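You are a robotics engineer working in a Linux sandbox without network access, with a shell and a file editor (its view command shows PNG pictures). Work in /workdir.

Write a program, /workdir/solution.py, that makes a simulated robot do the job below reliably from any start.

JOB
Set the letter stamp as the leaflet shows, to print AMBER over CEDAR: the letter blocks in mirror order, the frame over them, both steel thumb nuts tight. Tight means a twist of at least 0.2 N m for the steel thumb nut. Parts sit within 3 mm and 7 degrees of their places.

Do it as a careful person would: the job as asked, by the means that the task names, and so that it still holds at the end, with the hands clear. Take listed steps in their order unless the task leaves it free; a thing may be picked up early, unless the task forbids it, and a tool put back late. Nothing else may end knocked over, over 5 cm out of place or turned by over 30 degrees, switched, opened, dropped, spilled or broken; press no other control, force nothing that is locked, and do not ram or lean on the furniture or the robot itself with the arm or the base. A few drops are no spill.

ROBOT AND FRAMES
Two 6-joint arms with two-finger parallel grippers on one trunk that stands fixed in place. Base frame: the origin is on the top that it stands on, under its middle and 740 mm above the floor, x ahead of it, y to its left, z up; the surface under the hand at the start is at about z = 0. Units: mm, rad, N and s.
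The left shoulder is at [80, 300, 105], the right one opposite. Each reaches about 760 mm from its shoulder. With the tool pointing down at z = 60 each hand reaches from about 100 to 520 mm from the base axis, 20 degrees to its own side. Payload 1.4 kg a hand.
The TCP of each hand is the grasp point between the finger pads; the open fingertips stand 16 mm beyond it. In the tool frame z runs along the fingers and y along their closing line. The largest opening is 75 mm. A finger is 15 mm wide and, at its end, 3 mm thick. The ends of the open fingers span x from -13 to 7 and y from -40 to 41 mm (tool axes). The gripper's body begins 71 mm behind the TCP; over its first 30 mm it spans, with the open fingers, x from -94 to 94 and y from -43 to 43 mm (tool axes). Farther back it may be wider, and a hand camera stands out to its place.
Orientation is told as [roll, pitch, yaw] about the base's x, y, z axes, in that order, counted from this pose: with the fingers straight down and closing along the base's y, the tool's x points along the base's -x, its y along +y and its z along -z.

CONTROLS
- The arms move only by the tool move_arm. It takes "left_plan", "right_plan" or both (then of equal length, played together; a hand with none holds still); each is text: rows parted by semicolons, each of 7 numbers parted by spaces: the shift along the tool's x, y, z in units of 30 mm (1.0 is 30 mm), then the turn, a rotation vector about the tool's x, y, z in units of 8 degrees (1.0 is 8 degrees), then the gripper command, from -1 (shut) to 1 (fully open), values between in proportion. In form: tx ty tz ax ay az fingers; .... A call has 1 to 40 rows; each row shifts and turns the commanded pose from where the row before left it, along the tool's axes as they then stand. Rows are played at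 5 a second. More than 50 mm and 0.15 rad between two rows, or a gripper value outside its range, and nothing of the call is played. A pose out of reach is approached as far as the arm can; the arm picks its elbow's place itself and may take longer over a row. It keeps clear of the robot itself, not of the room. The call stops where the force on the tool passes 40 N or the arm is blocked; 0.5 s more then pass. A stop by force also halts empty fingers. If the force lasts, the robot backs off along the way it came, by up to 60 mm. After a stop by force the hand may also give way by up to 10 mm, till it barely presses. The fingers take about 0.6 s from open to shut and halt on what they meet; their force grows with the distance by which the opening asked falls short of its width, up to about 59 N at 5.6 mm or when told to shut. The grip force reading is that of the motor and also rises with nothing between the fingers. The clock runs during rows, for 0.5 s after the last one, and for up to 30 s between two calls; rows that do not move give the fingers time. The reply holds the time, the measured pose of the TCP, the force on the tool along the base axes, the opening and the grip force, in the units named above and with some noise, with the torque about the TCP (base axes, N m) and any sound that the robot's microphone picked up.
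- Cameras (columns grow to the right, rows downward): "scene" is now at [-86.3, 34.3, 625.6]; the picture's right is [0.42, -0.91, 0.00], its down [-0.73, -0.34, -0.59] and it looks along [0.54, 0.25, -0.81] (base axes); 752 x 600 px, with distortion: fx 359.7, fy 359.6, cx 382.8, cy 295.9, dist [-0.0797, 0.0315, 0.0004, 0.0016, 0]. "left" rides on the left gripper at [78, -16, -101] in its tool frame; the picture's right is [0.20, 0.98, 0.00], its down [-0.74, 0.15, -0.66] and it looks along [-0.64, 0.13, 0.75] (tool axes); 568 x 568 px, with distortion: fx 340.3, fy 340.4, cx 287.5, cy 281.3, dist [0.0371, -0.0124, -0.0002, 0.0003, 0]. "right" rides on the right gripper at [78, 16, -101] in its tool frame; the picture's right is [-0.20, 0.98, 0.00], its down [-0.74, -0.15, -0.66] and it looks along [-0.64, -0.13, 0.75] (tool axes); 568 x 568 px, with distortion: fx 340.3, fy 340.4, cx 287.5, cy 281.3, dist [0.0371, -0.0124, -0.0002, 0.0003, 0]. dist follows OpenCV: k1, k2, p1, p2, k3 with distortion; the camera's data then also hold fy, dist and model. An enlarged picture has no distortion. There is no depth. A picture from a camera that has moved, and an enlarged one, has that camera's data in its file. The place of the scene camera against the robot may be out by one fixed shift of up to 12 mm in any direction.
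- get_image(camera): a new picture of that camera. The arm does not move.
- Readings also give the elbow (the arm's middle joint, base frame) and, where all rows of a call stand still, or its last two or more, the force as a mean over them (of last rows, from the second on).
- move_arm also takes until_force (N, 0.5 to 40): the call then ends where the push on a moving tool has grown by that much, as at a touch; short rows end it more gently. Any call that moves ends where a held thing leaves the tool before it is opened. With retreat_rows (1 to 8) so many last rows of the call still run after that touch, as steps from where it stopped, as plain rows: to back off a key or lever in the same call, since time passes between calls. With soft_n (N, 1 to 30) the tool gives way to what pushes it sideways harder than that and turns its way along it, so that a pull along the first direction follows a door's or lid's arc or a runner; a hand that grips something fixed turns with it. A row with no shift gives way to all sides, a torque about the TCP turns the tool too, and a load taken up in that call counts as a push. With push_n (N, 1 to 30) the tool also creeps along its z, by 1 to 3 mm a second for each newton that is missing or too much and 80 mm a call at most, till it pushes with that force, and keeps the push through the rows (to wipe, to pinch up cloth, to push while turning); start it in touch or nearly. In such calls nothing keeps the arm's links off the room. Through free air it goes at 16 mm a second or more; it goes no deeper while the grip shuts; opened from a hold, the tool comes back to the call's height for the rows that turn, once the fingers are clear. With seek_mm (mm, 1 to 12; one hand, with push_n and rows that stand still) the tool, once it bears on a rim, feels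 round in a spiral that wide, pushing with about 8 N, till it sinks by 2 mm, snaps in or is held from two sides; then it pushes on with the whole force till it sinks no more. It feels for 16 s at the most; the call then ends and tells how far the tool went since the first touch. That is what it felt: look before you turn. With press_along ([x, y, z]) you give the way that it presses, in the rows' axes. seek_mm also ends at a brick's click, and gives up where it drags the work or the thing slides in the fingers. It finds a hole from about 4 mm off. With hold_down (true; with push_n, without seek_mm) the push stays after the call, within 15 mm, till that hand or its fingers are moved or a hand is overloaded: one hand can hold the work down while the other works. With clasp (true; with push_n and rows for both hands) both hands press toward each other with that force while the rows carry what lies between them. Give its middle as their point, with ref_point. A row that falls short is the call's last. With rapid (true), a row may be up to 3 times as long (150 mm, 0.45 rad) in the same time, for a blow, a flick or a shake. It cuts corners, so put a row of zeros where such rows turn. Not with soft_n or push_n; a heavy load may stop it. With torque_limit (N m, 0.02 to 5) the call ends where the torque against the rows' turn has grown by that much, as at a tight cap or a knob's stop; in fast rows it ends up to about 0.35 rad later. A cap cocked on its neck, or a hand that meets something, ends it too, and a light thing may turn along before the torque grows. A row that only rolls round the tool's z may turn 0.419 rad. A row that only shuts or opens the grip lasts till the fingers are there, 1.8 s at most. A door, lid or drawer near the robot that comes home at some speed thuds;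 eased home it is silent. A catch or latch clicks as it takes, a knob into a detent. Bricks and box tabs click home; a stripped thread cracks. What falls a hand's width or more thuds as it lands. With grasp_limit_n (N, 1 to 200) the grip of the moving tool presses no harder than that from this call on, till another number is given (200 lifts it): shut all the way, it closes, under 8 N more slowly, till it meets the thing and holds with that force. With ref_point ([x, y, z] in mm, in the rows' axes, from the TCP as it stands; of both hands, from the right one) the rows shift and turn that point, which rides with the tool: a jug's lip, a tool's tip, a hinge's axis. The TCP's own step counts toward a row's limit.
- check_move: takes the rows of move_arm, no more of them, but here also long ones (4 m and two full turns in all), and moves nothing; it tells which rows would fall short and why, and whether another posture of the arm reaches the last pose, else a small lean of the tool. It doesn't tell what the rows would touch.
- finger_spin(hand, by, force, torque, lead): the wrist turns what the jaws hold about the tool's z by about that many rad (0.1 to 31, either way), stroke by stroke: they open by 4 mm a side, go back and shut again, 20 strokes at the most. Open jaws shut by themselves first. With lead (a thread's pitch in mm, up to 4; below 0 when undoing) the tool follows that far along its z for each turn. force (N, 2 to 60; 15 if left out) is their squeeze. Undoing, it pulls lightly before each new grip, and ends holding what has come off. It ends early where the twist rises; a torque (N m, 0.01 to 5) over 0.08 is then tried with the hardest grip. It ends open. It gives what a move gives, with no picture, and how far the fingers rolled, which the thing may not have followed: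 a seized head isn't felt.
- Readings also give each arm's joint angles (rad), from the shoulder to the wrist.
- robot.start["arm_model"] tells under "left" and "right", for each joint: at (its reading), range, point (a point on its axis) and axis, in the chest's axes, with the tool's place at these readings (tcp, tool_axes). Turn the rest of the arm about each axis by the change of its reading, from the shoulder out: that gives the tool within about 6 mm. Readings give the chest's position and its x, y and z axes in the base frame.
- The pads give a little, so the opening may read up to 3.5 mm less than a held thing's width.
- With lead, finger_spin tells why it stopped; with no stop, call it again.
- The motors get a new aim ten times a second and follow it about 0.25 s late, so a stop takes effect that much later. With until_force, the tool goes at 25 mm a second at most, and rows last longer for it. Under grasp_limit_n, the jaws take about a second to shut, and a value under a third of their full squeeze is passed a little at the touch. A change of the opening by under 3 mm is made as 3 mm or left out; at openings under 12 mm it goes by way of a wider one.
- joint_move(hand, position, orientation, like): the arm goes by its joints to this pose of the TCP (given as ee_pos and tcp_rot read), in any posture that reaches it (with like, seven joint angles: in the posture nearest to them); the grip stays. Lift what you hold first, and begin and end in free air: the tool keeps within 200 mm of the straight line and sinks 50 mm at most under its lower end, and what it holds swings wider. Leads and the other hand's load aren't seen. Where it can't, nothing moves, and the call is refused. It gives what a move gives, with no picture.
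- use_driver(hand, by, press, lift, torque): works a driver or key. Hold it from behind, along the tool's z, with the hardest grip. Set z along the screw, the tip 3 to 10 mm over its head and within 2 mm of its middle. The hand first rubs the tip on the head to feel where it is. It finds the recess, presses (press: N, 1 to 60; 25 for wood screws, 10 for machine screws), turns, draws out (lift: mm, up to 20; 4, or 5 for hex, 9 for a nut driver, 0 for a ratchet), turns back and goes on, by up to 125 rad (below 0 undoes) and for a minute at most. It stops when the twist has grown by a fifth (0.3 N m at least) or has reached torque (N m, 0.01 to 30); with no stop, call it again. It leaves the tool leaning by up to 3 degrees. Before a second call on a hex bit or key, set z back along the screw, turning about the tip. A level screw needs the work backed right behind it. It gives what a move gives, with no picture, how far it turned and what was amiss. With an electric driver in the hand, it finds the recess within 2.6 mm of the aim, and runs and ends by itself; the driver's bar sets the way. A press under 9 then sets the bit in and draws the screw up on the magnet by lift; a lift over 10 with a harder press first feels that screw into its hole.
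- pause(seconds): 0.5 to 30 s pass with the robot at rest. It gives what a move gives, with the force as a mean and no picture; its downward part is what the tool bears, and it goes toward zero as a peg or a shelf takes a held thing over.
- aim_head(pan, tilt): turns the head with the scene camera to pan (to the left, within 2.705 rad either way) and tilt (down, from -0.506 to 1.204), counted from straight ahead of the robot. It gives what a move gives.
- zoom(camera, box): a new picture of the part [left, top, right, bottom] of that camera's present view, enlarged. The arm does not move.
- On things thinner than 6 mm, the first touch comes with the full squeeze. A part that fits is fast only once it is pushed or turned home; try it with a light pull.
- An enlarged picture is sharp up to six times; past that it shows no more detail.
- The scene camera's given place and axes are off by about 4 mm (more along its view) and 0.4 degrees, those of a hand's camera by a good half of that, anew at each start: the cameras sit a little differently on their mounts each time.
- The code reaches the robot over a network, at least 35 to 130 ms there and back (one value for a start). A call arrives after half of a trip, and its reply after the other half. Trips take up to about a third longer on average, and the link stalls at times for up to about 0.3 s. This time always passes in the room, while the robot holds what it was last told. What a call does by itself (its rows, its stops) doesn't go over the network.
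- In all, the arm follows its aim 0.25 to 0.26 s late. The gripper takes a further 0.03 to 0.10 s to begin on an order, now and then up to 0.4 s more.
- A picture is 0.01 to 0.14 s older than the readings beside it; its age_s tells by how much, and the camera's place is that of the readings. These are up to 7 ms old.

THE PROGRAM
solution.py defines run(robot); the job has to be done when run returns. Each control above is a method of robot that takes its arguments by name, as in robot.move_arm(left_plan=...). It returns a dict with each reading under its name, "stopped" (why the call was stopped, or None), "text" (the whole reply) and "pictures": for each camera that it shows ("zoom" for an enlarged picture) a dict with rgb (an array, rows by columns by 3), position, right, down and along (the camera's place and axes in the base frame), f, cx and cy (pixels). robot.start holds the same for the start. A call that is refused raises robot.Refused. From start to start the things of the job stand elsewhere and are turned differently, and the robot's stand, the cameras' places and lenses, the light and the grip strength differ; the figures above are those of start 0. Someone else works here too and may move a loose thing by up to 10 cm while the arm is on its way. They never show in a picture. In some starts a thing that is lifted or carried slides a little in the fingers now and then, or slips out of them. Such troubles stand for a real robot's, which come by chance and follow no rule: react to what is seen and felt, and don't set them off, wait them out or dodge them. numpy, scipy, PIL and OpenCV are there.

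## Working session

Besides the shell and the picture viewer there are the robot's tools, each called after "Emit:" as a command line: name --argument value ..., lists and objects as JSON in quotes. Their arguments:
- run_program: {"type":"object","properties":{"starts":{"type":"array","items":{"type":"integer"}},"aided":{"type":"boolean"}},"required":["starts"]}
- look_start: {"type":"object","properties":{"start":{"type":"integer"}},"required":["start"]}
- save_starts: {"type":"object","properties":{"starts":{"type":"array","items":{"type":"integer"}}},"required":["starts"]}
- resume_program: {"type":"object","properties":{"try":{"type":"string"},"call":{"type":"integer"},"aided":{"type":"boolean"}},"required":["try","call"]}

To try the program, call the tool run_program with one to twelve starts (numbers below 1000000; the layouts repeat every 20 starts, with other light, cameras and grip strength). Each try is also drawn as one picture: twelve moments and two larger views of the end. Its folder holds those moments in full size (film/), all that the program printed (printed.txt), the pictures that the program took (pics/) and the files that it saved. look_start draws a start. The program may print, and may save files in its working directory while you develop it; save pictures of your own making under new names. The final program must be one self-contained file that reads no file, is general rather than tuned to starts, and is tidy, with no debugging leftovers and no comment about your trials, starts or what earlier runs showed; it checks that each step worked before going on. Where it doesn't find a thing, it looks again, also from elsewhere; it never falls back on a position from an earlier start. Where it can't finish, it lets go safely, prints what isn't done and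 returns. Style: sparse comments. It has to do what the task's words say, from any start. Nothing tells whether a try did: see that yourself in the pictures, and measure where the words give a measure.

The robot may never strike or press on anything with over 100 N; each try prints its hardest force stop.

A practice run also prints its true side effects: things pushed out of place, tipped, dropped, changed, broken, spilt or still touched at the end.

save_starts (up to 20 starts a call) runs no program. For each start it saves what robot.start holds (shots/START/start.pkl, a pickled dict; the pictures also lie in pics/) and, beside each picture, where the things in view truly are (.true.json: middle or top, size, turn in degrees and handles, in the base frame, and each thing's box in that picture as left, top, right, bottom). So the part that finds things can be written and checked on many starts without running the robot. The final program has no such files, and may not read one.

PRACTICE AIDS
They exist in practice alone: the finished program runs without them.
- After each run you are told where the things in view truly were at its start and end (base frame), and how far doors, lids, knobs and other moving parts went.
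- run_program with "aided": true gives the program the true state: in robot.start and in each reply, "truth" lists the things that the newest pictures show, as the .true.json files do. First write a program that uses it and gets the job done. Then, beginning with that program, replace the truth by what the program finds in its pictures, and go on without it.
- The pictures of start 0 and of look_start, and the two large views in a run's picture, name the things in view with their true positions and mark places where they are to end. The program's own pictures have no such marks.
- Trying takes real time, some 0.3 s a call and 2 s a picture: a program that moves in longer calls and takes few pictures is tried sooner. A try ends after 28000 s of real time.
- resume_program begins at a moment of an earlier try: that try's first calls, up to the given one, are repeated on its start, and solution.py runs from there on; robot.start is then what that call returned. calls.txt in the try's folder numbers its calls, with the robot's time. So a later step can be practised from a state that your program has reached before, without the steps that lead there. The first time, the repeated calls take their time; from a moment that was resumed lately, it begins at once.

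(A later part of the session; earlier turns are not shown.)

```bash
cd /workdir && cat src/c_parts.py src/d_hand.py
```

```text
# ---------------------------------------------------------------- the parts (origins: middle of the underside)

ROWS = (('AMBER', 17.03), ('CEDAR', -17.03))
PITCH, RIM, POCKET_DEPTH, STUD_X, STUD_TOP = 15.63, 21., 9., 64., 40.
HOLDER_HALF, TRAY_HALF, TRAY_FLOOR = (82., 36.), (159.7, 88.75), 6.2
RAILS, RAILS_AT = 18.2, (-60., 47.)
LETTER_TOP, GLYPH_TOP = 24.1, 26.4
FRAME_TOP, FRAME_HALF = 5.5, (78.05, 29.65)
NUT_RADIUS, NUT_BOSS, NUT_TOP, NUT_LEAD, NUT_SEAT = 12.2, 4., 15.2, 6.5, 27.2
TIP = 14.8


# Outlines of the raised letters as they print, in tenths of a millimetre.
GLYPHS = {
    'A': '-13,62 -52,-62 -30,-62 -20,-30 20,-30 30,-62 52,-62 13,62 | 0,40 14,-10 -14,-10',
    'B': '-52,62 -52,-62 14,-62 39,-54 52,-30 47,-10 28,3 42,15 45,36 33,57 8,62'
         '| -26,42 10,42 20,35 20,21 8,13 -26,13 | -26,-7 14,-7 27,-17 27,-34 12,-42 -26,-42',
    'C': '3,62 -21,57 -40,43 -52,12 -50,-22 -37,-47 -18,-59 6,-62 30,-56 44,-44 52,-28 33,-19 21,-37 3,-42 '
         '-16,-35 -28,-13 -28,14 -17,35 2,42 21,37 31,23 50,28 41,48 25,59',
    'D': '-52,62 -52,-62 0,-62 28,-54 46,-34 52,0 46,34 28,54 0,62'
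         '| -27,42 -2,42 18,33 28,12 28,-12 18,-33 -2,-42 -27,-42',
    'E': '48,62 -52,62 -52,-62 52,-62 52,-42 -25,-42 -25,-9 43,-9 43,11 -25,11 -25,42 48,42',
    'K': '-52,62 -52,-62 -29,-62 -29,-17 -15,-5 26,-62 52,-62 2,9 48,62 23,62 -29,6 -29,62',
    'L': '-52,62 -52,-62 52,-62 52,-42 -23,-42 -23,62',
    'M': '-52,62 -52,-62 -33,-62 -33,38 -7,-62 7,-62 33,38 33,-62 52,-62 52,62 24,62 0,-27 -24,62',
    'P': '-52,62 -52,-62 -25,-62 -25,-18 12,-18 36,-12 50,7 51,33 37,55 10,62 | -25,42 8,42 22,35 25,22 21,9 8,2 -25,2',
    'R': '-52,62 -52,-62 -28,-62 -28,-15 -1,-15 26,-62 52,-62 22,-10 40,2 47,25 42,47 27,59 5,62'
         '| -28,42 6,42 19,37 23,24 19,11 6,5 -28,5',
    'T': '52,62 -52,62 -52,42 -13,42 -13,-62 13,-62 13,42 52,42',
}


class Letter(Shape):
    """A letter block: a foot, a narrower body and on it the black letter in mirror image."""

    FACE = np.array([(x, y, LETTER_TOP) for x in np.arange(-6, 6.1, .6) for y in np.arange(-6.9, 7, .6)])

    def __init__(self, outlines):
        half = [(9.9, .35), (9.95, 8.4), (7.4, 8.5), (7.4, LETTER_TOP - .2)]
        profile = half + [(-y, z) for y, z in half[::-1]]
        edges = [((-6.45, y, z), (6.45, y, z)) for y, z in profile]
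        for x in (-6.45, 6.45):
            edges += loop([(x, y, z) for y, z in profile])
        boxes = [((-6.45, -9.9, .35), (6.45, 9.9, 8.4)), ((-6.45, -7.4, .35), (6.45, 7.4, LETTER_TOP - .2))]
        spots = grid((-6.5, 6.5), (0,), 12, -1) + grid((0,), (-10, 10), 4, -1) + grid((0,), (0,), GLYPH_TOP, -1)
        super().__init__(edges, boxes, spots=spots)
        self.top = GLYPH_TOP
        self.rough = Shape(edges, boxes + [((-5.2, -6.2, 9), (5.2, 6.2, GLYPH_TOP))], spots=spots)
        rings = [np.array([p.split(',') for p in ring.split()], int) * (-1, 1) for ring in outlines.split('|')]
        self.mask = cv2.fillPoly(np.zeros((160, 160), np.uint8), [(ring + 80).astype(np.int32) for ring in rings], 1)
        self.core = cv2.erode(self.mask, np.ones((5, 5), np.uint8))
        self.walls = np.concatenate([loop(ring / 10) for ring in rings])

    def inked(self, P, eye, mask=None):
        """Whether the lines of sight through the points P cross the raised letter."""
        slope = (eye - P)[:, :2] / np.maximum(eye[2] - P[:, 2:], 1e-3)
        levels = np.linspace(LETTER_TOP, GLYPH_TOP, 5) - P[:, 2:]
        cells = np.clip(np.rint((P[:, None, :2] + slope[:, None] * levels[..., None]) * 10) + 80, 0, 159).astype(int)
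        return (self.mask if mask is None else mask)[cells[..., 1], cells[..., 0]].any(1)

    def hides(self, P, eye):
        return super().hides(P, eye) | self.inked(P, eye, self.core)

    def outline(self, eye):
        along = self.walls[:, 1] - self.walls[:, 0]
        facing = ((eye[:2] - self.walls[:, 0]) * along[:, ::-1] * (-1, 1)).sum(1) > 0
        z = np.where(facing, LETTER_TOP, GLYPH_TOP)[:, None, None] * np.ones((2, 1))
        return np.concatenate([self.edges, np.concatenate([self.walls, z], 2)])

    def likeness(self, view, T):
        """How well the top looks like this letter, up to 1."""
        P = self.FACE[view.shows(view.project(apply(T, self.FACE)), 4)]
        if len(P) < 100:
            return 0.
        grey = view.sample(view.grey, view.project(apply(T, P)))
        light = np.clip(grey - np.percentile(grey, 20), 0, .45)
        return float(-standard(light) @ standard(self.inked(P, apply(inv(T), view.T[:3, 3])) * 1.))


def standard(values):
    values = values - values.mean()
    return values / (norm(values) + 1e-6)


def letter_guesses(view, middle, half, scale=1.5):
    """Places round a point at the level of their tops where letters may stand, each with its likeliest names and poses."""
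    plan, n = view.plan(middle, half + 12, scale), int(12 * scale)
    X, Y = np.meshgrid(np.arange(-n, n + 1) / scale, np.arange(n, -n - 1, -1) / scale)
    kinds, scores, grey = [], [], plan.grey - plan.grey.mean()
    for yaw in np.radians(np.arange(0, 360, 15)):
        U = flat(*middle[:2], middle[2] - GLYPH_TOP, yaw)
        P, eye = np.stack([X, Y, 0 * X + GLYPH_TOP], -1).reshape(-1, 3) @ U[:3, :3], apply(inv(U), view.T[:3, 3])
        body = Shape(boxes=[((-6.2, -7.2, LETTER_TOP - 5), (6.2, 7.2, LETTER_TOP))]).hides(2 * P - eye, eye)
        area = body.reshape(X.shape).astype(np.float32)
        mean, square, free = (cv2.filter2D(a, -1, area / area.sum()) for a in (grey, grey ** 2, plan.free * np.float32(1)))
        weight = (free > .9) / np.sqrt((abs(square - mean ** 2) + .1 ** 2) * area.sum())
        for name, letter in LETTERS.items():
            kernel = area.copy()
            kernel[area > 0] = -standard(letter.inked(P[body], eye) * 1.)
            kinds.append((name, yaw))
            scores.append((cv2.filter2D(grey, -1, kernel) * weight).astype(np.float16))
    scores = np.array(scores)
    best, places = scores.max(0).astype(np.float32), []
    while best.max() > .5 and len(places) < 30:
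        v, u = np.unravel_index(best.argmax(), best.shape)
        cv2.circle(best, (int(u), int(v)), int(11 * scale), 0., -1)
        v, u = max(0, v - 2), max(0, u - 2)
        near, guesses = scores[:, v:v + 5, u:u + 5], {}
        for k in np.argsort(-near.max((1, 2)))[:12]:
            dv, du = np.unravel_index(near[k].argmax(), near[k].shape)
            x, y, z = plan.on_level((u + du, v + dv), middle[2])[0]
            guesses.setdefault((kinds[k][0], round(kinds[k][1] / 1.6 + .4)), flat(x, y, z - GLYPH_TOP, kinds[k][1]))
        places.append([(name, T) for (name, _), T in guesses.items()][:4])
    return places


def outline_guesses(shape, view, middle, half, yaws, count):
    """The likeliest poses of a part with a flat top round a point at the level of that top."""
    lid = Shape(shape.edges[(shape.edges[..., 2] == shape.top).all(1)])
    plan = view.plan(middle, half + abs(lid.edges).max(), 1.5)
    found = search_edges(lid, pose(middle - shape.top * UP), plan, half, yaws, slack=2, keep=count, each=count)
    return [flat(*T[:3, 3], yaw_of(T)) for _, T in found]


def holder_shape():
    edges = rectangle(0, 0, 82, 36, RIM) + rectangle(0, 0, 82, 36, 5) + uprights(82, 36, 5, RIM)
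    for _, y in ROWS:
        for i in range(5):
            edges += rectangle((i - 2) * PITCH, y, 7, 10.5, RIM)
    for x in (-STUD_X, STUD_X):
        edges += circle(x, 0, 3, STUD_TOP, 8)
    spots = (grid(np.linspace(-77, 77, 10), (-32, 32), RIM, 1) + grid((-77, -47, 47, 77), (-18, 0, 18), RIM, 1)
             + grid(np.linspace(-77, 77, 6), (-43, 43), RIM, -1) + grid((-89, 89), np.linspace(-30, 30, 6), RIM, -1))
    return Shape(edges, [((-82, -36, 5), (82, 36, RIM))], [(x, 0, 3, RIM, STUD_TOP) for x in (-STUD_X, STUD_X)], spots)


def frame_shape():
    (x, y), z = FRAME_HALF, FRAME_TOP
    edges = rectangle(0, 0, x, y, z) + rectangle(0, 0, x, y, 0)
    for s in (-1, 1):
        edges += rectangle(0, s * 17.05, 38.7, 8.2, z) + circle(s * STUD_X, 0, 3.3, z, 10)
    boxes = [((-x, -y, 0), (-38.7, y, z)), ((38.7, -y, 0), (x, y, z)), ((-x, -8.85, 0), (x, 8.85, z)),
             ((-x, -y, 0), (x, -25.25, z)), ((-x, 25.25, 0), (x, y, z))]
    spots = grid((-72, -48, 48, 72), (-22, 22), z, -1) + grid((-45, -15, 15, 45), (0,), z, -1)
    return Shape(edges, boxes, spots=spots)


def nut_shape():
    edges = circle(0, 0, NUT_RADIUS, NUT_TOP, 16) + circle(0, 0, 3, NUT_TOP, 8)
    boxes = [((-a, -b, NUT_BOSS), (a, b, NUT_TOP)) for a, b in ((8.4, 8.4), (11, 4.5), (4.5, 11))]
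    return Shape(edges, boxes, [(0, 0, NUT_RADIUS, NUT_BOSS, NUT_TOP)], grid((-6, 6), (-6, 6), NUT_TOP, -1))


def tray_shape():
    x, y = TRAY_HALF
    spots = (grid(np.linspace(-150, 150, 15), (-80, -33, 14, 80), TRAY_FLOOR, 1)
             + grid(np.linspace(-150, 150, 11), (-y - 12, y + 12), 10, -1)
             + grid((-x - 12, x + 12), np.linspace(-80, 80, 7), 10, -1))
    return Shape(rectangle(0, 0, x, y, 11) + rectangle(0, 0, x, y, 1.4), [((-x, -y, 1.4), (x, y, 6))], spots=spots)


def finger_shape(opening):
    """The outlines of the open fingers as their own camera sees them."""
    back = np.array([(7.3, 2.2, TIP - 1), (7.9, 6.8, -14), (8.85, 16.6, -40)])
    pad = np.array([(7, 0, TIP), (-5.7, 0, TIP), (-34.2, 0, -25)])
    lines = [(line + (0, opening / 2, 0)) * (1, s, 1) for line in (back, pad) for s in (-1, 1)]
    return Shape([edge for line in lines for edge in zip(line, line[1:])])


def finger_hulls(opening):
    sections = [[(x, y + opening / 2, z) for x in xs for y in (0, thick)] for xs, thick, z in
                (((-5.7, 7.3), 2.5, TIP), ((-26.5, 7.9), 6.8, -14), ((-56, 11), 25, -55))]
    hulls = [np.array(a + b) * (1, s, 1) for a, b in zip(sections, sections[1:]) for s in (-1, 1)]
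    return hulls + [box_corners((-70, -62, -95), (18, 62, -56))]


LETTERS = {name: Letter(outlines) for name, outlines in GLYPHS.items()}
HOLDER, FRAME, NUT, TRAY = holder_shape(), frame_shape(), nut_shape(), tray_shape()
SHAPES = dict(LETTERS, frame=FRAME, nut=NUT)
SEATS = ([(name, flat((i - 2) * PITCH, y, RIM - POCKET_DEPTH, 0)) for word, y in ROWS for i, name in enumerate(word[::-1])]
         + [('frame', flat(0, 0, RIM + .4, 0))] + [('nut', flat(x, 0, NUT_SEAT, 0)) for x in (-STUD_X, STUD_X)])


# ---------------------------------------------------------------- what is believed, the cameras and the hands

class Trouble(Exception):
    """A step didn't work."""


class Belief:
    """One Kalman filter over the errors of arms and cameras and the places of tray and holder."""

    def __init__(self):
        self.x, self.P = np.zeros(0), np.zeros((0, 0))

    def add(self, spread):
        block = slice(len(self.x), len(self.x) + len(spread))
        self.x = np.r_[self.x, np.zeros(len(spread))]
        self.P = np.pad(self.P, (0, len(spread)))
        self.loosen(block, spread)
        return block

    def loosen(self, block, spread, keep=1.):
        self.x[block] *= keep
        self.P[block] *= keep
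        self.P[:, block] *= keep
        self.P[block, block] += np.diag(np.square(spread))

    def learn(self, C, S, moved, information):
        """Takes in a fit that moved a pose whose error is C x, with the covariance S before the fit."""
        gain = self.P @ C.T @ np.linalg.inv(S)
        self.x += gain @ moved
        self.P -= gain @ (S - np.linalg.inv(np.linalg.inv(S) + information)) @ gain.T


class Head:
    """The scene camera."""

    def __init__(self, robot, belief):
        self.robot, self.belief = robot, belief
        self.block = self.play = belief.add([8, 8, 8] + [rad(.5)] * 3)
        self.wide = None

    @property
    def T(self):
        return nudged(self.wide.given, self.belief.x[self.block])

    def basis(self):
        return np.eye(6)

    def place(self, view):
        view.T = nudged(view.given, self.belief.x[self.block])
        return view

    def aim(self, pan, tilt):
        self.robot.aim_head(pan=pan, tilt=tilt)
        self.robot.pause(seconds=.5)
        self.belief.loosen(self.block, [1, 1, 1] + [rad(.1)] * 3)
        return self.picture()

    def picture(self):
        self.wide = View(self.robot.get_image(camera='scene')['pictures']['scene'])
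        return self.place(self.wide)

    def zoom(self, points, margin):
        """An enlarged picture of some points and margin mm around them."""
        wide = self.place(self.wide)
        uv = wide.project(points)
        middle = (uv.min(0) + uv.max(0)) / 2
        half = np.ptp(uv, axis=0) / 2 + margin * wide.f / wide.local(points)[:, 2].mean()
        half = np.array([1.25, 1.]) * min(280., max(half[0] / 1.25, half[1], 40.))
        middle = np.clip(middle, half, (wide.w, wide.h) - half)
        box = [int(v) for v in (*(middle - half), *(middle + half))]
        return self.place(View(self.robot.zoom(camera='scene', box=box)['pictures']['zoom']))


class Hand:
    """One arm with its gripper and camera. Poses called M are as the arm reads them, those called T are true."""

    PLAY = np.array([1., 1., .8, rad(.3), rad(.3), rad(.3)])

    def __init__(self, robot, belief, side):
        start = robot.start
        self.robot, self.belief, self.side = robot, belief, side
        self.chain = Chain(start['arm_model'][side], pose(start['chest position'], np.array(start['chest axes']).T))
        self.block = belief.add(np.r_[[rad(2.2)] * 6, [rad(.7)] * 4, [1.] * 3, self.PLAY])
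        self.play = slice(self.block.stop - 6, self.block.stop)
        self.note(start)
        self.aim, self.opening = self.M, 75.
        self.lenses, self.mount = {}, np.eye(4)

    def note(self, reply):
        self.reply = reply
        turned = Rotation.from_euler('xyz', reply[self.side + '_tcp_rot']).as_matrix()
        self.M = pose(reply[self.side + '_ee_pos'], turned @ TOOL_DOWN)
        self.width = reply[self.side + '_width']

    def basis(self, M=None):
        """How the true pose depends on joint offsets, sag under the hand's weight, the arm's foot and play."""
        M = self.M if M is None else M
        J = self.chain.forward(self.chain.solve(M)[0])[1]
        lever = J[2] + np.cross(J[3:].T, M[:3, :3] @ (-25, 0, -120))[:, 2]
        return np.c_[J, J[:, 1:5] * lever[1:5] / (300, 300, 100, 100), np.eye(6)[:, :3], np.eye(6)]

    def true(self, M):
        return nudged(M, self.basis(M) @ self.belief.x[self.block])

    @property
    def T(self):
        return self.true(self.M)

    def command(self, T):
        """The pose to ask for so that the hand truly gets to T."""
        M = T
        for _ in range(2):
            M = nudged(M, gap(T, self.true(M)))
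        return M

    # pictures

    def place(self, view):
        view.T = self.T @ self.mount @ self.lenses[view.lens]
        return view

    def picture(self, lens='wide'):
        if lens == 'wide':
            view = View(self.robot.get_image(camera=self.side)['pictures'][self.side])
        else:
            view = View(self.robot.zoom(camera=self.side, box=CLOSE_UP)['pictures']['zoom'])
        view.lens = lens
        self.M = view.given @ inv(self.lenses.setdefault(lens, inv(self.M) @ view.given))
        view.T = self.mount @ self.lenses[lens]
        for hull in finger_hulls(self.width):
            view.cover(hull, .55 * view.f[0] / 140)
        return self.place(view)

    def find_fingers(self):
        """Sets the camera's place on the gripper by where it sees the open fingers."""
        view = View(self.robot.get_image(camera=self.side)['pictures'][self.side])
        view.T = self.lenses.setdefault('wide', inv(self.M) @ view.given)
        shape, covariance = finger_shape(self.width), doubt([2.5] * 3 + [rad(.2)] * 3)
        guesses = [pose(U[:3, 3]) for _, U in search_edges(shape, np.eye(4), view, 9, keep=2)] + [np.eye(4)]
        fit = max((fit_edges(shape, U, [view], covariance, 5, prior=np.eye(4), spacing=7) for U in guesses),
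                  key=lambda f: f.support)
        if fit.support > .75:
            self.mount = inv(fit.T)
        return fit.support > .75

    # moves

    def run(self, poses, openings=None, rest=0, **options):
        """Plays one row for each pose. Returns why it stopped early, if it did."""
        poses = list(poses) or [self.aim]
        openings = [self.opening] * len(poses) if openings is None else list(openings)
        poses = [self.chain.nearest(M) for M in poses]
        steps = [(M, opening) for start, end, opening in zip([self.aim] + poses, poses, openings)
                 for M in self.line(end, 45, start)] + [(poses[-1], openings[-1])] * rest
        before, stopped = self.M, None
        for first in range(0, len(steps), 40):
            rows = []
            for M, self.opening in steps[first:first + 40]:
                step, self.aim = inv(self.aim) @ M, M
                rows.append((*step[:3, 3] / 30, *turn_vector(step) / rad(8), self.opening / 37.5 - 1))
            plan = ';'.join(' '.join('%.5f' % v for v in row) for row in rows)
            self.note(self.robot.move_arm(**{self.side + '_plan': plan}, **options))
            stopped, short = self.reply['stopped'], 'out of reach' in self.reply['text']
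            if short and norm(gap(self.M, self.aim) * (1, 1, 1, 100, 100, 100)) > 20:
                stopped = stopped or 'out of reach'
            if stopped or short:
                self.aim = self.M
            if stopped:
                break
        self.moved(before)
        return stopped

    def moved(self, before):
        d = gap(self.M, before)
        keep = math.exp(-(norm(d[:3]) + 100 * norm(d[3:]) + 8) / 150)
        self.belief.loosen(self.play, self.PLAY * math.sqrt(1 - keep ** 2), keep)

    def line(self, M, step=12., start=None, least=1):
        """Poses along the straight way to M."""
        start = self.aim if start is None else start
        d = gap(M, start)
        n = max(least, math.ceil(max(norm(d[:3]) / step, norm(d[3:]) / min(.145, step / 100))))
        return [nudged(start, d * (i + 1) / n) for i in range(n)]

    def reachable(self, M):
        """M, leant outward as far as the arm needs."""
        axis = np.cross(np.r_[M[:2, 3] - self.chain.point[0, :2], 0], UP)
        for lean in np.radians(np.arange(0, 62, 2.)):
            leant = nudged(M, np.r_[0, 0, 0, axis / norm(axis) * lean])
            if self.chain.solve(leant)[1] > .015:
                return leant
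        return M

    def polar(self, M):
        """A pose as bearing, distance and height from the arm's foot, then lean and roll from that bearing."""
        d = M[:2, 3] - self.chain.point[0, :2]
        bearing = math.atan2(d[1], d[0])
        R = turn(-bearing * UP) @ M[:3, :3]
        lean = np.cross(-UP, R[:, 2])
        lean *= math.atan2(norm(lean), -R[2, 2]) / max(norm(lean), 1e-9)
        return np.array([bearing, norm(d), M[2, 3], lean[0], lean[1], hand_yaw(turn(-lean) @ R)])

    def unpolar(self, bearing, distance, z, lean_x, lean_y, roll):
        local = pose((distance, 0, z), turn((lean_x, lean_y, 0)) @ turn(roll * UP) @ TOOL_DOWN)
        return flat(*self.chain.point[0, :2], 0, bearing) @ local

    def way(self, M, height):
        """Poses up to a height, round the arm's foot and down to M."""
        a, b = self.polar(self.aim), self.polar(M)
        top = (0, 0, 1, 0, 0, 0)
        corners = [a, a + np.multiply(top, max(0, height - a[2])), b + np.multiply(top, max(0, height - b[2])), b]
        poses = [self.aim]
        for (p, q), step in zip(zip(corners, corners[1:]), (14, 28, 18)):
            n = math.ceil(norm((q - p) * (p[1], 1, 1, 250, 250, 220)) / step * 1.3)
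            for t in np.arange(1, n + 1) / max(n, 1):
                eased = t - .3 * math.sin(2 * math.pi * t) / (2 * math.pi)
                poses += self.line(self.reachable(self.unpolar(*(p + (q - p) * eased))), 40, poses[-1])
        return poses[1:]

    def wind_up(self, M, start, rise):
        """Poses that come down on M with the slack of the gears always taken up the same way."""
        above = shifted(M, rise * UP)
        q = self.chain.solve(above)[0]
        wound = nudged(above, self.chain.forward(q)[1] @ np.radians(WIND_UP))
        return (self.line(wound, 10, start, 2) + [wound] + self.line(above, 10, wound, 3) + [above]
                + self.line(M, 6, above))

    def come_to(self, M, rise, height=None):
        """Comes down on M from rise mm above it; with a height, from afar and at that height."""
        poses = self.line(shifted(self.aim, rise * UP), 10) if height is None else self.way(shifted(M, rise * UP), height)
        self.check(self.run(poses + self.wind_up(M, (poses or [self.aim])[-1], rise), rest=2))

    def slide(self, d, step=6., rest=0):
        self.check(self.run(self.line(shifted(self.aim, d), step), rest=rest))

    def check(self, stopped):
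        if stopped:
            raise Trouble('the %s hand stopped: %s' % (self.side, stopped))

    def set_opening(self, opening, step=75.):
        start = self.width if self.opening < self.width else self.opening
        n = max(1, math.ceil(abs(opening - start) / step))
        openings = np.linspace(start, opening, n + 1)[1:]
        self.run([self.aim] * n, openings, rest=1)

    def grip(self, width):
        """Shuts the fingers gently on something of about that width; tells whether they hold it."""
        openings = list(np.arange(self.opening - 3.1, width - 7, -3.1)) + [0.]
        self.run([self.aim] * len(openings), openings, rest=1)
        return self.holds(width)

    def holds(self, width):
        return width - 4.2 < self.width < width + 1.2


CLOSE_UP = [137, 80, 437, 380]
WIND_UP = (1., 0, 0, 0, 2.1, 2.5)
```

```bash
cd /workdir && cat src/e_world.py src/f_plan.py; cat devlog.py
```

```text
# ---------------------------------------------------------------- the things on the table

class Landmark:
    """The tray or the holder: it lies flat, and the parts on it tell the cameras where they are."""

    def __init__(self, belief, name, shape, half, colour):
        self.belief, self.name, self.shape, self.half, self.colour = belief, name, shape, half, colour
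        self.block, self.known = belief.add([0, 0, 0]), False

    @property
    def T(self):
        x, y, yaw = self.belief.x[self.block]
        return flat(x, y, 0, yaw)

    def put(self, T, spread=10.):
        self.belief.loosen(self.block, [spread, spread, rad(.3 * spread)], 0.)
        self.belief.x[self.block] = T[0, 3], T[1, 3], yaw_of(T)

    def corners(self, height, margin=0.):
        x, y = np.add(self.half, margin)
        return apply(self.T, box_corners((-x, -y, 0), (x, y, height)))

    def outside(self, point):
        """How far a point lies beyond its outline."""
        return max(abs(apply(inv(self.T), point)[:2]) - self.half)


def label(name):
    return 'letter ' + name if name in LETTERS else name


class Part:
    """A letter block, the frame or a nut. It goes with its base: a landmark or a hand."""

    def __init__(self, name, T, base, seat=None):
        self.name, self.shape, self.seat = name, SHAPES[name], seat
        self.label = label(name)
        self.base, self.local = base, inv(base.T) @ T
        self.home = self.gripped = None

    @property
    def T(self):
        return self.base.T @ self.local

    def put(self, T, base=None):
        self.base = base or self.base
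        self.local = inv(self.base.T) @ T

    def square(self):
        """The pads have centred the part between them and turned it to their faces."""
        R = self.local[:3, :3]
        if self.shape is NUT:
            face = np.cross(R[:, 2], np.cross((0, 1, 0), R[:, 2]))
        else:
            face = R[:, np.argmax(abs(R[1]))]
        self.local = pose(self.local[:3, 3] * (1, 0, 1), turn(np.cross(face, (0, np.sign(face[1]), 0))) @ R)

    def slid(self):
        d = gap(self.local, self.gripped)
        return norm(d[:3]) + 10 * norm(d[3:])


def best_fit(name, view, starts, covariance, others, prior=None):
    """The best fit of one part by itself, from some poses."""
    scale = view.f[0] / view.local(starts[0][:3, 3])[2]
    reach, spacing = (1.3, 1.6) if name in LETTERS else (3., 2.5)
    return max((fit_edges(SHAPES[name], T, [view], covariance, reach, others, prior, max(5., spacing * scale))
                for T in starts), key=lambda fit: fit.support * min(1., fit.count / 15))


class World:
    def __init__(self, robot):
        self.robot, self.belief = robot, Belief()
        self.head = Head(robot, self.belief)
        self.hands = [Hand(robot, self.belief, side) for side in ('left', 'right')]
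        self.tray = Landmark(self.belief, 'tray', TRAY, TRAY_HALF, 'wood')
        self.holder = Landmark(self.belief, 'holder', HOLDER, HOLDER_HALF, 'brass')
        self.parts, self.oriented = [], False
        self.clutter, self.leaflet = np.zeros((0, 3)), None

    def loose(self, name):
        return [p for p in self.parts if p.name == name and p.seat is None]

    def seated(self, seat):
        return next((p for p in self.parts if p.seat == seat), None)

    def held(self):
        return next((p for p in self.parts if p.base in self.hands), None)

    def missing(self):
        return collections.Counter(name for name, _ in SEATS) - collections.Counter(p.name for p in self.parts)

    def group(self, mark, without=None):
        return Shape.joined([(mark.shape, np.eye(4))]
                            + [(p.shape, p.local) for p in self.parts if p.base is mark and p is not without])

    def around(self, thing, but=None):
        """All that may hide a thing and the parts on it but one."""
        return Shape.joined([(t.shape, t.T) for t in self.parts + [self.holder]
                             if t is but or thing not in (t, getattr(t, 'base', t))])

    # following what is known

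    def sight(self, eye, view, mark, without=None):
        """Lays a landmark and its parts on a picture, and learns from that where the camera and the landmark are."""
        shape, L, others = self.group(mark, without), mark.T, self.around(mark, without)
        carry = np.eye(6)
        carry[:3, 3:] = np.cross(np.eye(3), L[:3, 3] - eye.T[:3, 3]).T
        C = np.zeros((6, len(self.belief.x)))
        C[:, eye.block] = -carry @ eye.basis()
        C[[0, 1, 5], mark.block] = np.eye(3)

        def covariance():
            return C @ self.belief.P @ C.T + doubt([.1] * 3 + [rad(.05)] * 3)

        def search():
            lean = 1.5 * max(spread[3:5])
            for tilt in ((0, 0), (lean, 0), (-lean, 0), (0, lean), (0, -lean))[:5 if lean > rad(1.5) else 1]:
                found = search_edges(shape, nudged(L, np.r_[0, 0, 0, tilt, 0]), view, 12 + 3 * max(spread[:2]),
                                     steps(2 * spread[5], rad(3)),
                                     steps(1.5 * spread[2], view.local(L[:3, 3])[2] / 25), others, mark.colour)
                yield from (U for _, U in found)

        def fitted(U, slack):
            S = covariance() + doubt(slack)
            fit = fit_edges(shape, U, [view], S, 4.5, others, L)
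            for _ in range(4 if fit.support < .9 else 0):
                again = fit_edges(shape, fit.T, [view], S, 6, others, L)
                if again.support < fit.support + .01:
                    break
                fit = again
            fit.pull = (fit.information + np.linalg.inv(S)) @ gap(fit.T, L)
            return fit

        def moved():
            return np.linalg.solve(fit.information + np.linalg.inv(covariance()), fit.pull)

        spread, fit = np.sqrt(np.diag(covariance())), None
        eye.place(view)
        if max(spread[:3]) < 2.5:
            fit, free = fitted(L, [0] * 6), fitted(L, [3] * 3 + [.012] * 3)
            fit = free if free.support > fit.support + .015 else fit
        if not fit or fit.support < .76 or fit.count < 25:
            bar = max(.7, fit.support + .08) if fit else .7
            for U in search():
                other = fitted(U, (3, 3, 2, .005, .005, .02))
                if other.count > 25 and other.support > bar and shape.match(view, other.T, mark.colour, others) > .62:
                    fit, bar = other, other.support
                if bar > .85:
                    break
        if not fit or fit.count < 25 or fit.support < (.55 if shape.match(view, fit.T, mark.colour, others) > .9 else .66):
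            return None
        surprise = gap(fit.T, L)
        if surprise @ np.linalg.solve(covariance(), moved()) > 25:
            self.belief.loosen(mark.block, abs(surprise[[0, 1, 5]]) * (norm(surprise[:2]) > 4) + (.3, .3, .002))
            self.belief.loosen(eye.play, np.minimum(abs(surprise), [3] * 3 + [.015] * 3))
        self.belief.learn(C, covariance(), moved(), fit.information)
        eye.place(view)
        if fit.support < .85:
            self.adjust([p for p in self.parts if p.base is mark and p is not without], view)
        return fit

    def adjust(self, parts, view):
        """Parts have some play where they stand: lays each on the picture by itself."""
        for part in parts:
            covariance = doubt((.6, .6, .02, 1e-4, 1e-4, 1e-4 if part.name == 'nut' else .01))
            fit = best_fit(part.name, view, [part.T], covariance, self.around(part))
            if fit.count > 25 and fit.support > .85:
                part.put(fit.T)

    def in_hand(self, part, view, standing=False):
        """Measures how a held part sits between the fingers. It may have slid along the pads, or been pushed
        aside by them where it still stands."""
        name, tool, others = part.name, part.base.T, self.around(part)
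        step = 1.5 if name in LETTERS else 3.
        if standing:
            covariance = doubt((1, 1, .15, .003, .003, 1e-4 if name == 'nut' else .01), part.T)
            fit = best_fit(name, view, [shifted(part.T, x * tool[:3, 0]) for x in steps(3, step)], covariance, others)
        else:
            fit = best_fit(name, view, [part.T], doubt((.4, .15, .4, .004, .012, .004), tool), others)
        if fit.support < .82 and not standing:
            pads = pose((0, 0, TIP - 5))
            starts = [tool @ pads @ pose((x, 0, z), turn((0, angle, 0))) @ inv(pads) @ part.local for x, z, angle in
                      itertools.product(steps(7, step), (0,) if name in LETTERS else steps(4, 4), steps(.2, .1))]
            other = best_fit(name, view, starts, doubt((1.5, .2, 1.5, .004, .04, .004), tool), others)
            for _ in range(3):
                other = best_fit(name, view, [other.T], doubt((3, .2, 3, .004, .1, .004), tool), others, part.T)
            if other.support > fit.support + .1:
                fit = other
        if fit.support < .55:
            raise Trouble('the %s is not seen in the hand' % part.label)
        part.put(fit.T)
        return fit

    def check_seat(self, seat, view):
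        """Looks whether its part sits in a seat of the holder, and notes what it finds.
        The frame and the nuts may still be some way up their studs."""
        name, T = SEATS[seat][0], self.holder.T @ SEATS[seat][1]
        self.parts = [p for p in self.parts if p.seat != seat]
        rises, spread, bar = {'nut': ((0, 2.5, 5, 7.5), (.2, .2, 2, .01, .01, 1e-4), .6),
                              'frame': ((0, 3, 6), (.5, .5, 1.5, .01, .01, .005), .7)
                              }.get(name, ((0,), (.4, .4, 1, .01, .01, .02), .85))
        shape = SHAPES[name]
        fit = best_fit(name, view, [shifted(T, z * UP) for z in rises], doubt(spread, T), self.around(None))
        rise = np.clip(gap(fit.T, T)[2], 0, rises[-1])
        T = shifted(T, rise * UP * (rise > 2.5 or name == 'nut'))
        if name in LETTERS and shape.likeness(view, fit.T) > .5:
            bar = .7
        if fit.support > bar and fit.count > 12 and abs(apply(fit.T, shape.edges) - apply(T, shape.edges)).max() < 3:
            self.parts.append(Part(name, T, self.holder, seat))
        return fit

    # finding things

    def rests(self, name, T, eye):
        """The poses in which a part looks as at T and has something under it."""
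        ray = eye - apply(T, (0, 0, SHAPES[name].top))
        on_holder = (RIM, *{'frame': (STUD_TOP,), 'nut': (NUT_SEAT,)}.get(name, (NUT_SEAT, RIM - POCKET_DEPTH)))
        for z in (0., TRAY_FLOOR, RAILS, *on_holder):
            U = shifted(T, ray * (z - T[2, 3]) / ray[2])
            if self.holder.outside(U[:3, 3]) < 0:
                levels = on_holder
            elif name == 'frame' and max(abs(apply(inv(self.tray.T), U[:3, 3])[:2] - RAILS_AT) - (45, 35)) < 0:
                levels = (RAILS,)
            else:
                levels = (TRAY_FLOOR,) if self.tray.outside(U[:3, 3]) < 0 else (0.,)
            if z in levels:
                yield U

    def identify(self, guesses, view, part=None):
        """The name and pose that fit best among some guesses for one part, if any fits well."""
        best, others = (0., None), self.around(part)
        for rank, (name, T) in enumerate(guesses):
            covariance = doubt((2, 2, .05, 1e-4, 1e-4, 1e-4 if name == 'nut' else .1))
            level = flat(*T[:3, 3], yaw_of(T))
            fit = best_fit(name, view, list(self.rests(name, level, view.T[:3, 3])) or [level], covariance, others)
            fit = best_fit(name, view, [fit.T], covariance, others)
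            for _ in range(3 if name == 'frame' and fit.support < .85 else 0):
                aslant = best_fit(name, view, [T, fit.T], doubt((3, 3, 4, .08, .05, .04), T), others)
                fit = aslant if aslant.support > fit.support + .05 else fit
            likeness = SHAPES[name].likeness(view, fit.T) if name in LETTERS else 1.
            expected = part is not None and name == part.name and norm(gap(fit.T, part.T)[3:]) < .5
            if expected and fit.support > .86:
                likeness = max(likeness, .75)
            if fit.support > .74 and fit.count > (50 if name == 'frame' else 20) and likeness > .55:
                best = max(best, (likeness + fit.support + .1 * expected, (name, fit.T)), key=lambda b: b[0])
            elif fit.support < .55 and name in LETTERS and rank == 0:
                break
        return best[1]

    def gather(self, view, middle, half):
        """Adds the loose parts that a picture shows within half mm of a place."""
        def at(z):
            return np.r_[middle[:2], z]

        places = []
        if 'frame' in self.missing():
            places.append([('frame', T) for T in outline_guesses(FRAME, view, at(22), half, steps(1.57, .05), 3)])
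        if 'nut' in self.missing():
            places += [[('nut', T)] for T in outline_guesses(NUT, view, at(20), half, (0,), 6)]
        for guesses in places + letter_guesses(view, at(30), half):
            printed = self.before_leaflet(apply(guesses[0][1], (0, 0, 20))) < 12
            found = None if printed or self.taken(*guesses[0], 5) else self.identify(guesses, view)
            if found and not self.taken(*found, 9):
                nearest = min((self.tray, self.holder), key=lambda mark: mark.outside(found[1][:3, 3]))
                self.parts.append(Part(*found, nearest))

    def taken(self, name, T, within):
        return any(norm(gap(p.T, T)[:2]) < within and (p.name == 'frame') == (name == 'frame') for p in self.parts)

    def find(self, part, view):
        """Measures a loose part anew from close by, and reads it again if it is a letter."""
        guesses = [(part.name, part.T)]
        for place in letter_guesses(view, apply(part.T, (0, 0, GLYPH_TOP)), 6, 2.)[:1] if part.name in LETTERS else ():
            guesses = place + guesses + [(part.name, pose(place[0][1][:3, 3], part.T[:3, :3]))]
        found = self.identify(guesses, view, part) or self.identify([(part.name, part.T)], view, part)
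        if not found or found[0] != part.name:
            raise Trouble('the %s is not where it was' % part.label)
        part.put(found[1])

    def patch(self, view, mark):
        """The likeliest pose of a landmark, by its colour alone."""
        cell, half, level = 4., mark.half, mark.shape.top / 2
        X, Y = np.meshgrid(np.arange(-40, 680, cell), np.arange(-520, 520, cell))
        uv = view.project(np.stack([X, Y, X * 0 + level], -1))
        seen = np.where(view.shows(uv), view.sample(view.colour(mark.colour), uv), -1).astype(np.float32)
        reach = np.arange(-(half[0] + 50) // cell, (half[0] + 50) // cell + 1) * cell
        A, B = np.meshgrid(reach, reach)
        best = (-1., None)
        for yaw in np.radians(np.arange(-180, 0, 3)):
            out = np.maximum(abs(A * math.cos(yaw) + B * math.sin(yaw)) - half[0],
                             abs(B * math.cos(yaw) - A * math.sin(yaw)) - half[1])
            inside, edge, outside = out < 0, (out < 0) & (out > -14), (out > 4) & (out < 18)
< truncated lines 296-327 >
...s'))
            self.oriented = red > .5 or (brass > .8 and facing > .25)
            if self.oriented and (side > 0) == (red > .5):
                self.belief.x[self.holder.block.start + 2] += math.pi

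    def check_seats(self, view):
        for seat in range(len(SEATS)):
            self.check_seat(seat, view)

    def tiles(self):
        """Places to look at: the tray and the holder first, then the table round them."""
        first = list(apply(self.tray.T, [(-80, 0, 20), (80, 0, 20)])) + [apply(self.holder.T, (0, 0, 20))]
        rest = [np.array([x, y, 20.]) for x in range(130, 600, 150) for y in range(-375, 400, 150)]
        return first + sorted(rest, key=lambda p: min(self.tray.outside(p), self.holder.outside(p)))

    def survey(self, pan, tilt):
        """Finds everything anew with the scene camera."""
        wide = self.head.aim(pan, tilt)
        self.parts = [p for p in self.parts if p.seat is not None or p is self.held()]
        self.locate(self.tray, wide)
        if self.leaflet is None:
            self.leaflet = self.tray.T @ pose((0, 100, 0))
        view = self.locate(self.holder, wide)
        if not self.oriented:
            self.orient(view)
        self.check_seats(view)
        for i, middle in enumerate(self.tiles()):
            if (self.missing() or i < 2) and wide.shows(wide.project(middle), 30):
                self.gather(self.head.zoom(middle[None], 120), middle, 95)
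        self.map_clutter(self.head.place(wide))

    def map_clutter(self, view):
        """Takes every outline outside the job's things for the top of something tall."""
        for mark in (self.tray, self.holder):
            view.cover(mark.corners(45, 4), 3)
        for part in self.parts:
            view.cover(apply(part.T, part.shape.edges.reshape(-1, 3)), 6)
        tone = cv2.GaussianBlur(view.tone, (0, 0), .8)
        steep = np.hypot(*(np.linalg.norm(cv2.Sobel(tone, cv2.CV_32F, *o, scale=1 / 8), axis=2) for o in ((1, 0), (0, 1))))
        v, u = np.nonzero((steep > .06) & (view.free > 0))
        P = np.unique(np.rint(view.on_level(np.c_[u, v], TALL) / 8), axis=0) * 8
        local = apply(inv(self.tray.T), P)
        self.clutter = P[(local[:, 1] < 0) | (abs(local[:, 0]) > 165)]

    def before_leaflet(self, P):
        """How far points lie in front of the leaflet, which leans back behind the tray."""
        P = apply(inv(self.leaflet), P)
        return .2 * P[..., 2] - P[..., 1]

    def clearance(self, T):
        """Roughly how far the gripper's bulk stays from the table's things, the leaflet and the robot."""
        P = apply(T, GRIPPER)
        room = [P[:, 2] - 48, self.before_leaflet(P)]
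        for x, y, r in ((-15, 0, 40), *((*h.chain.point[0, :2], 60) for h in self.hands)):
            room.append(np.hypot(P[:, 0] - x, P[:, 1] - y) - r)
        if np.min(room) < -15:
            return -math.inf
        near = self.clutter[np.linalg.norm(self.clutter[:, :2] - T[:2, 3], axis=1) < 170]
        if len(near):
            apart = np.linalg.norm(P[:, None, :2] - near[:, :2], axis=2).min(1)
            room.append(np.maximum(apart - 8, P[:, 2] - TALL) + 8)
        return float(np.min(room))


TALL = 105.
FINGER = np.concatenate([np.linspace((x0, y0, TIP), (x1, y1, -14), 8) for x0, x1 in ((-5.7, -26.5), (.8, -9), (7.3, 7.9))
                         for y0, y1 in ((0, 0), (2.5, 6.8))])
GRIPPER = np.array([(x, s * y, z) for s in (-1, 1) for x, y, z in
                    ((-100, 0, -52), (-100, 48, -58), (-45, 48, -58), (12, 48, -58), (-60, 25, -45), (55, 30, -85),
                     (96, 38, -80), (96, 0, -80), (100, 38, -125), (-90, 45, -160), (5, 45, -160))], float)


# ---------------------------------------------------------------- grips and routes

CLEAR = 52.
LEANS = (0, -7, 7, -14, 14, -21, 21)


class Grip:
    """A way to hold a part: the tool's pose in the part's axes, with the fingertips at a height."""

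    def __init__(self, width, height, yaw, lean, offset=.8):
        self.width, self.opening, self.cost = width, min(75., width + 12), (lean / 12) ** 2
        self.T = hand_down(0, 0, height, rad(yaw)) @ pose(R=turn((0, rad(lean), 0))) @ pose((offset, 0, -TIP))


def letter_grips(yaws=(0, 90, 180, 270), neighbours=()):
    """The fingers have to pass the letter's neighbours on the sides given."""
    profile = np.concatenate([np.linspace((7.3, 0, TIP), (7.9, 0, -14), 30),
                              np.linspace((-5.7, 0, TIP), (-26.5, 0, -14), 30)])
    grips = []
    for yaw, lean, offset in itertools.product(yaws, LEANS, (1.2, 3.5, -.5) if neighbours else (1.2,)):
        grip = Grip(13 if yaw % 180 else 15, LETTER_TOP - 10.3 + abs(lean) / 14, yaw, lean, offset)
        grip.cost += abs(offset - 1.2) / 8
        P = apply(grip.T, profile)
        for side in neighbours:
            reach = (side * P[P[:, 2] < LETTER_TOP - 3.3, 0]).max()
            grip.cost += 2 * max(0., reach - (PITCH - 7.3)) ** 2 + 2 * (side * grip.T[0, 0] > 0)
        grips.append(grip)
    return grips


def frame_grips(room):
    """The fingertips reach below the frame as far as there is room under it."""
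    return [Grip(2 * FRAME_HALF[1], 6.5 * abs(math.sin(rad(lean))) - min(4.5, room - .8), yaw, lean)
            for yaw in (0, 180) for lean in range(-24, 25, 4)]


NUT_GRIPS = [Grip(25.4, NUT_BOSS + 1.5, yaw, lean) for yaw in range(0, 360, 30) for lean in LEANS]


class Leg:
    """One carry: which hand takes the part how, and where to."""

    def __init__(self, cost=math.inf, hand=None, grip=None, goal=None, last=True):
        self.cost, self.hand, self.grip, self.goal, self.last = cost, hand, grip, goal, last


class Planner:
    def __init__(self, world):
        self.world, self.setbacks = world, []

    def strain(self, hand, T, rise=26.):
        """The cost of working at T: high near the joints' limits, near other things and where it went wrong before."""
        if hand.chain.solve(T)[1] < -.1:
            return math.inf
        M = hand.command(T)
        margin = min(hand.chain.solve(shifted(M, z * UP))[1] for z in (-3, rise))
        if margin < .045:
            return math.inf
        again = sum(norm(gap(U, T)[:2]) < 12 and norm(gap(U, T)[3:]) < .09 for U in self.setbacks)
        return (max(0., .2 - margin) / .08) ** 2 + (max(0., 20 - self.world.clearance(T)) / 7) ** 2 + 3 * again

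    @staticmethod
    def crowding(T, grip, others):
        """The cost of the fingers' coming near other parts as they close at T."""
        P = np.concatenate([(FINGER + (0, width / 2, 0)) * (1, side, 1) for width in (grip.width, grip.opening) for side in (-1, 1)])
        return 3 * max(0., 2.5 - others.distance(apply(T, P))) ** 2

    def leg(self, part, start, goals, grips, busy, limit=math.inf):
        best, others = Leg(limit), self.world.around(part)
        for hand, grip in itertools.product(self.world.hands, sorted(grips, key=lambda g: g.cost)):
            cost = grip.cost + 3. * (busy not in (None, hand))
            cost += self.strain(hand, start @ grip.T) if cost < best.cost else 0
            cost += self.crowding(start @ grip.T, grip, others) if cost < best.cost else 0
            for goal in goals:
                total = cost + .3 * norm(gap(goal, start)[3:])
                total += self.strain(hand, goal @ grip.T) if total < best.cost else 0
                if total < best.cost:
                    best = Leg(total, hand, grip, goal)
        return best

    def route(self, part, goals, grips, any_grips, busy):
        """The next leg towards one of the goals; it may be to a stop where the part is gripped anew."""
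        best = self.leg(part, part.T, goals, grips, busy)
        for angle in (-90, 90, -120, 120, -60, 60, -150, 150) if best.cost > 10 and part.name in LETTERS else ():
            stop = part.T @ flat(0, 0, 0, rad(angle))
            first = self.leg(part, part.T, [stop], any_grips, busy, best.cost - 9)
            if first.hand:
                second = self.leg(part, stop, goals, grips, first.hand, best.cost - 9 - first.cost)
                if second.hand:
                    best = Leg(first.cost + 9 + second.cost, first.hand, first.grip, stop, False)
        return best

    def stroke(self, nut, busy):
        """The hand that can turn a nut best, and the yaws between which it can."""
        best = (0., None, 0., 0.)
        for hand in self.world.hands:
            yaws, run = hand.polar(nut)[0] + np.radians(np.arange(-105, 106, 5)), []
            for yaw in yaws:
                run = run + [yaw] if self.strain(hand, flat(*nut[:3, 3], yaw) @ NUT_GRIPS[0].T, 14) < 4 else []
                if run:
                    merit = min(run[-1] - run[0], 3.) + .5 * (hand is busy)
                    best = max(best, (merit, hand, run[-1], max(run[0], run[-1] - 3.3)), key=lambda b: b[0])
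        return best[1:]


import pickle, time as _time
np.set_printoptions(precision=2,suppress=True,linewidth=200)
_LOG=open('dev.txt','w')
def D(*a): _p(*a,file=_LOG,flush=True)
_p=print
def print(*a,**k):
    _p(*[str(x)[:110] for x in a],**k); D('PRINT',_n(),*a)
U6=np.array([1,1,1,57.3,57.3,57.3])
ARM_MODEL={'left': {'at': [0.00419, 0.43459, 0.0, 1.26693, 1.43484, 1.56573, 0.00855], 'range': [[-2.58309, 3.01942], [-1.53589, 2.05949], [0.0, 0.0], [0.03491, 3.05433], [-1.53589, 1.53589], [0.03491, 3.10669], [-2.05949, 2.05949]], 'point': [[60.0, 300.0, -40.9], [80.0, 299.9, 0.0], [80.0, 299.9, 0.0], [191.2, 299.4, 239.5], [441.9, 298.4, 267.0], [481.8, 298.2, 193.2], [442.5, 298.2, 157.7]], 'axis': [[0.0, 0.0, -1.0], [0.0042, 1.0, 0.0], [0.0, 0.0, 0.0], [0.0042, 1.0, 0.0], [0.0042, 1.0, 0.0], [1.0, -0.0042, 0.0052], [-0.0051, 0.005, 1.0]], 'slides': [False, False, False, False, False, False, False], 'tcp': [399.1, 297.4, 26.5], 'tool_axes': [[-1.0, -0.0045, -0.0051], [-0.0044, 1.0, -0.0051], [0.0051, -0.005, -1.0]]}, 'right': {'at': [0.00384, 0.43406, 0.0, 1.27077, 1.43292, 1.56661, 0.00803], 'range': [[-2.58309, 3.01942], [-1.53589, 2.05949], [0.0, 0.0], [0.03491, 3.05433], [-1.53589, 1.53589], [0.03491, 3.10669], [-2.05949, 2.05949]], 'point': [[60.0, -300.0, -40.9], [80.0, -299.9, 0.0], [80.0, -299.9, 0.0], [191.0, -299.5, 239.6], [441.8, -298.5, 266.3], [481.6, -298.3, 192.4], [442.3, -298.4, 157.0]], 'axis': [[0.0, 0.0, 1.0], [-0.0039, 1.0, 0.0], [0.0, 0.0, 0.0], [-0.0039, 1.0, 0.0], [-0.0039, 1.0, 0.0], [-1.0, -0.0039, -0.0038], [0.0037, 0.0042, -1.0]], 'slides': [False, False, False, False, False, False, False], 'tcp': [398.7, -297.6, 25.8], 'tool_axes': [[-1.0, 0.0042, -0.0037], [0.0042, 1.0, 0.0043], [0.0037, 0.0042, -1.0]]}}
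class Logged:
    def __init__(s,robot):
        s._r=robot; s.start=dict({'arm_model':ARM_MODEL},**robot.start); s.Refused=robot.Refused; s.log=[('start',{},s.strip(robot.start))]; s.pics=0
    def strip(s,r):
        r=dict(r); r['pictures']={c:{k:v for k,v in p.items() if k!='rgb'} for c,p in r.get('pictures',{}).items()}
        return r
    def __getattr__(s,n):
        def f(**k):
            try: r=getattr(s._r,n)(**k)
            except s._r.Refused as e:
                s.log.append((n,k,{'refused':str(e)})); D('REFUSED',n,e); raise
            s.log.append((n,k,s.strip(r)))
            if r.get('pictures'): s.pics+=1
            if r.get('stopped') or 'out of reach' in r['text']: D('  STOP',len(s.log)-1,r.get('stopped'),r['text'][:150].replace('\n',' | '))
            for line in r['text'].split('\n'):
                if 'sound' in line.lower() or 'heard' in line.lower(): D('  HEARD',len(s.log)-1,line)
            return r
        return f
_R=[None]; _FITS=[]
def _n(): return len(_R[0].log)-1
def _wrap(cls,name,after):
    old=getattr(cls,name,None)
    if old is None: return
    def new(self,*a,**k):
        r=old(self,*a,**k); after(self,r,*a,**k); return r
    setattr(cls,name,new)
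_sight=World.sight
def sight(self,eye,view,mark,without=None):
    L=mark.T; V=eye.place(view).T; t=_time.process_time(); r=_sight(self,eye,view,mark,without)
    D('  [%d] sight'%_n(),getattr(eye,'side','head'),mark.name,None if r is None else (gap(r.T,L)*U6,round(r.support,2),r.count),round(_time.process_time()-t,1))
    _FITS.append((_n(),view.T,view.lens,getattr(eye,'width',None),[(p.name,p.T) for p in self.parts+[self.holder,self.tray]],eye.T))
    return r
World.sight=sight
def _note(self,view,hand,extra=()):
    if _FITS and _FITS[-1][0]==_n(): _FITS.pop()
    _FITS.append((_n(),view.T,view.lens,getattr(hand,'width',None),[(p.name,p.T) for p in self.parts+[self.holder,self.tray]],getattr(hand,'T',None)))
def _inh(self,r,part,view,standing=False):
    D('  [%d] in_hand'%_n(),part.name,'standing' if standing else '',gap(part.local,part.gripped)*U6,round(r.support,2),r.count); _note(self,view,part.base)
_wrap(World,'in_hand',_inh)
def _seat(self,r,seat,view):
    ok=self.seated(seat) is not None
    if ok or r.support>.55 or view.lens=='close': D('  [%d] seat'%_n(),seat,SEATS[seat][0],ok,gap(r.T,self.holder.T@SEATS[seat][1])*U6,round(r.support,2),r.count,round(SHAPES[SEATS[seat][0]].likeness(view,r.T),2) if seat<10 else '')
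_wrap(World,'check_seat',_seat)
_find=World.find
def find(self,part,view):
    T=part.T; t=_time.process_time(); _find(self,part,view); D('  [%d] find'%_n(),part.name,gap(part.T,T)*U6,round(_time.process_time()-t,1))
World.find=find
def _gather(self,r,view,*a):
    D('  [%d] gather'%_n(),''.join(p.name if len(p.name)==1 else p.name[0] for p in self.parts),dict(self.missing())); _note(self,view,None)
_wrap(World,'gather',_gather)
def _survey(self,r,*a):
    D('  survey',' '.join('%s(%.1f,%.1f,%.1f,%.0f)'%(p.name,*p.T[:3,3],deg(yaw_of(p.T))) for p in self.parts+[self.holder,self.tray]))
_wrap(World,'survey',_survey)
def _report(self,*a):
    if isinstance(a[0],str): return D('  [%d]'%_n(),*[round(x,2) if isinstance(x,float) else x[:40] if isinstance(x,str) else x for x in a])
    miss,after=a; R=self.holder.T[:3,:3].T
    D('   try',R@miss[:3],miss[3:]*57,'->',R@after[:3],after[3:]*57,self.hand.reply[self.hand.side+'_wrist_force'])
Job.report=_report
_route=Planner.route
_take=Job.take
def take(self,hand,part,grip):
    D('TAKE',_n(),part.name,hand.side,'lean %.0f'%deg(math.acos(-grip.T[2,2]))); _take(self,hand,part,grip)
Job.take=take
_sd=Job.set_down
def set_down(self,part,*a):
    D('DOWN',_n(),part.name,'slid %.1f'%part.slid()); _sd(self,part,*a)
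Job.set_down=set_down
_wrap(Job,'leave',lambda s,r,part,*a:D('SET',_n(),part.name))
_wrap(Job,'tighten',lambda s,r,*a:D('TIGHT',_n()))
_wrap(World,'orient',lambda s,r,v:D('  [%d] orient'%_n(),s.oriented,deg(yaw_of(s.holder.T))))
_wrap(Job,'settle',lambda s,r,*a,**k:D('  [%d] settled'%_n(),r*U6))
_wrap(Hand,'find_fingers',lambda s,r:D('fingers',s.side,r,gap(s.mount,np.eye(4))*U6))
_wrap(Hand,'grip',lambda s,r,*a,**k:D('  [%d] grip'%_n(),s.width,r))
_run=run
def run(robot):
    r=_R[0]=Logged(robot)
    try: _run(r)
    finally:
        pickle.dump(r.log,open('log.pkl','wb')); pickle.dump(_FITS,open('fits.pkl','wb'))
        _p('calls',len(r.log),'pics',r.pics)
```

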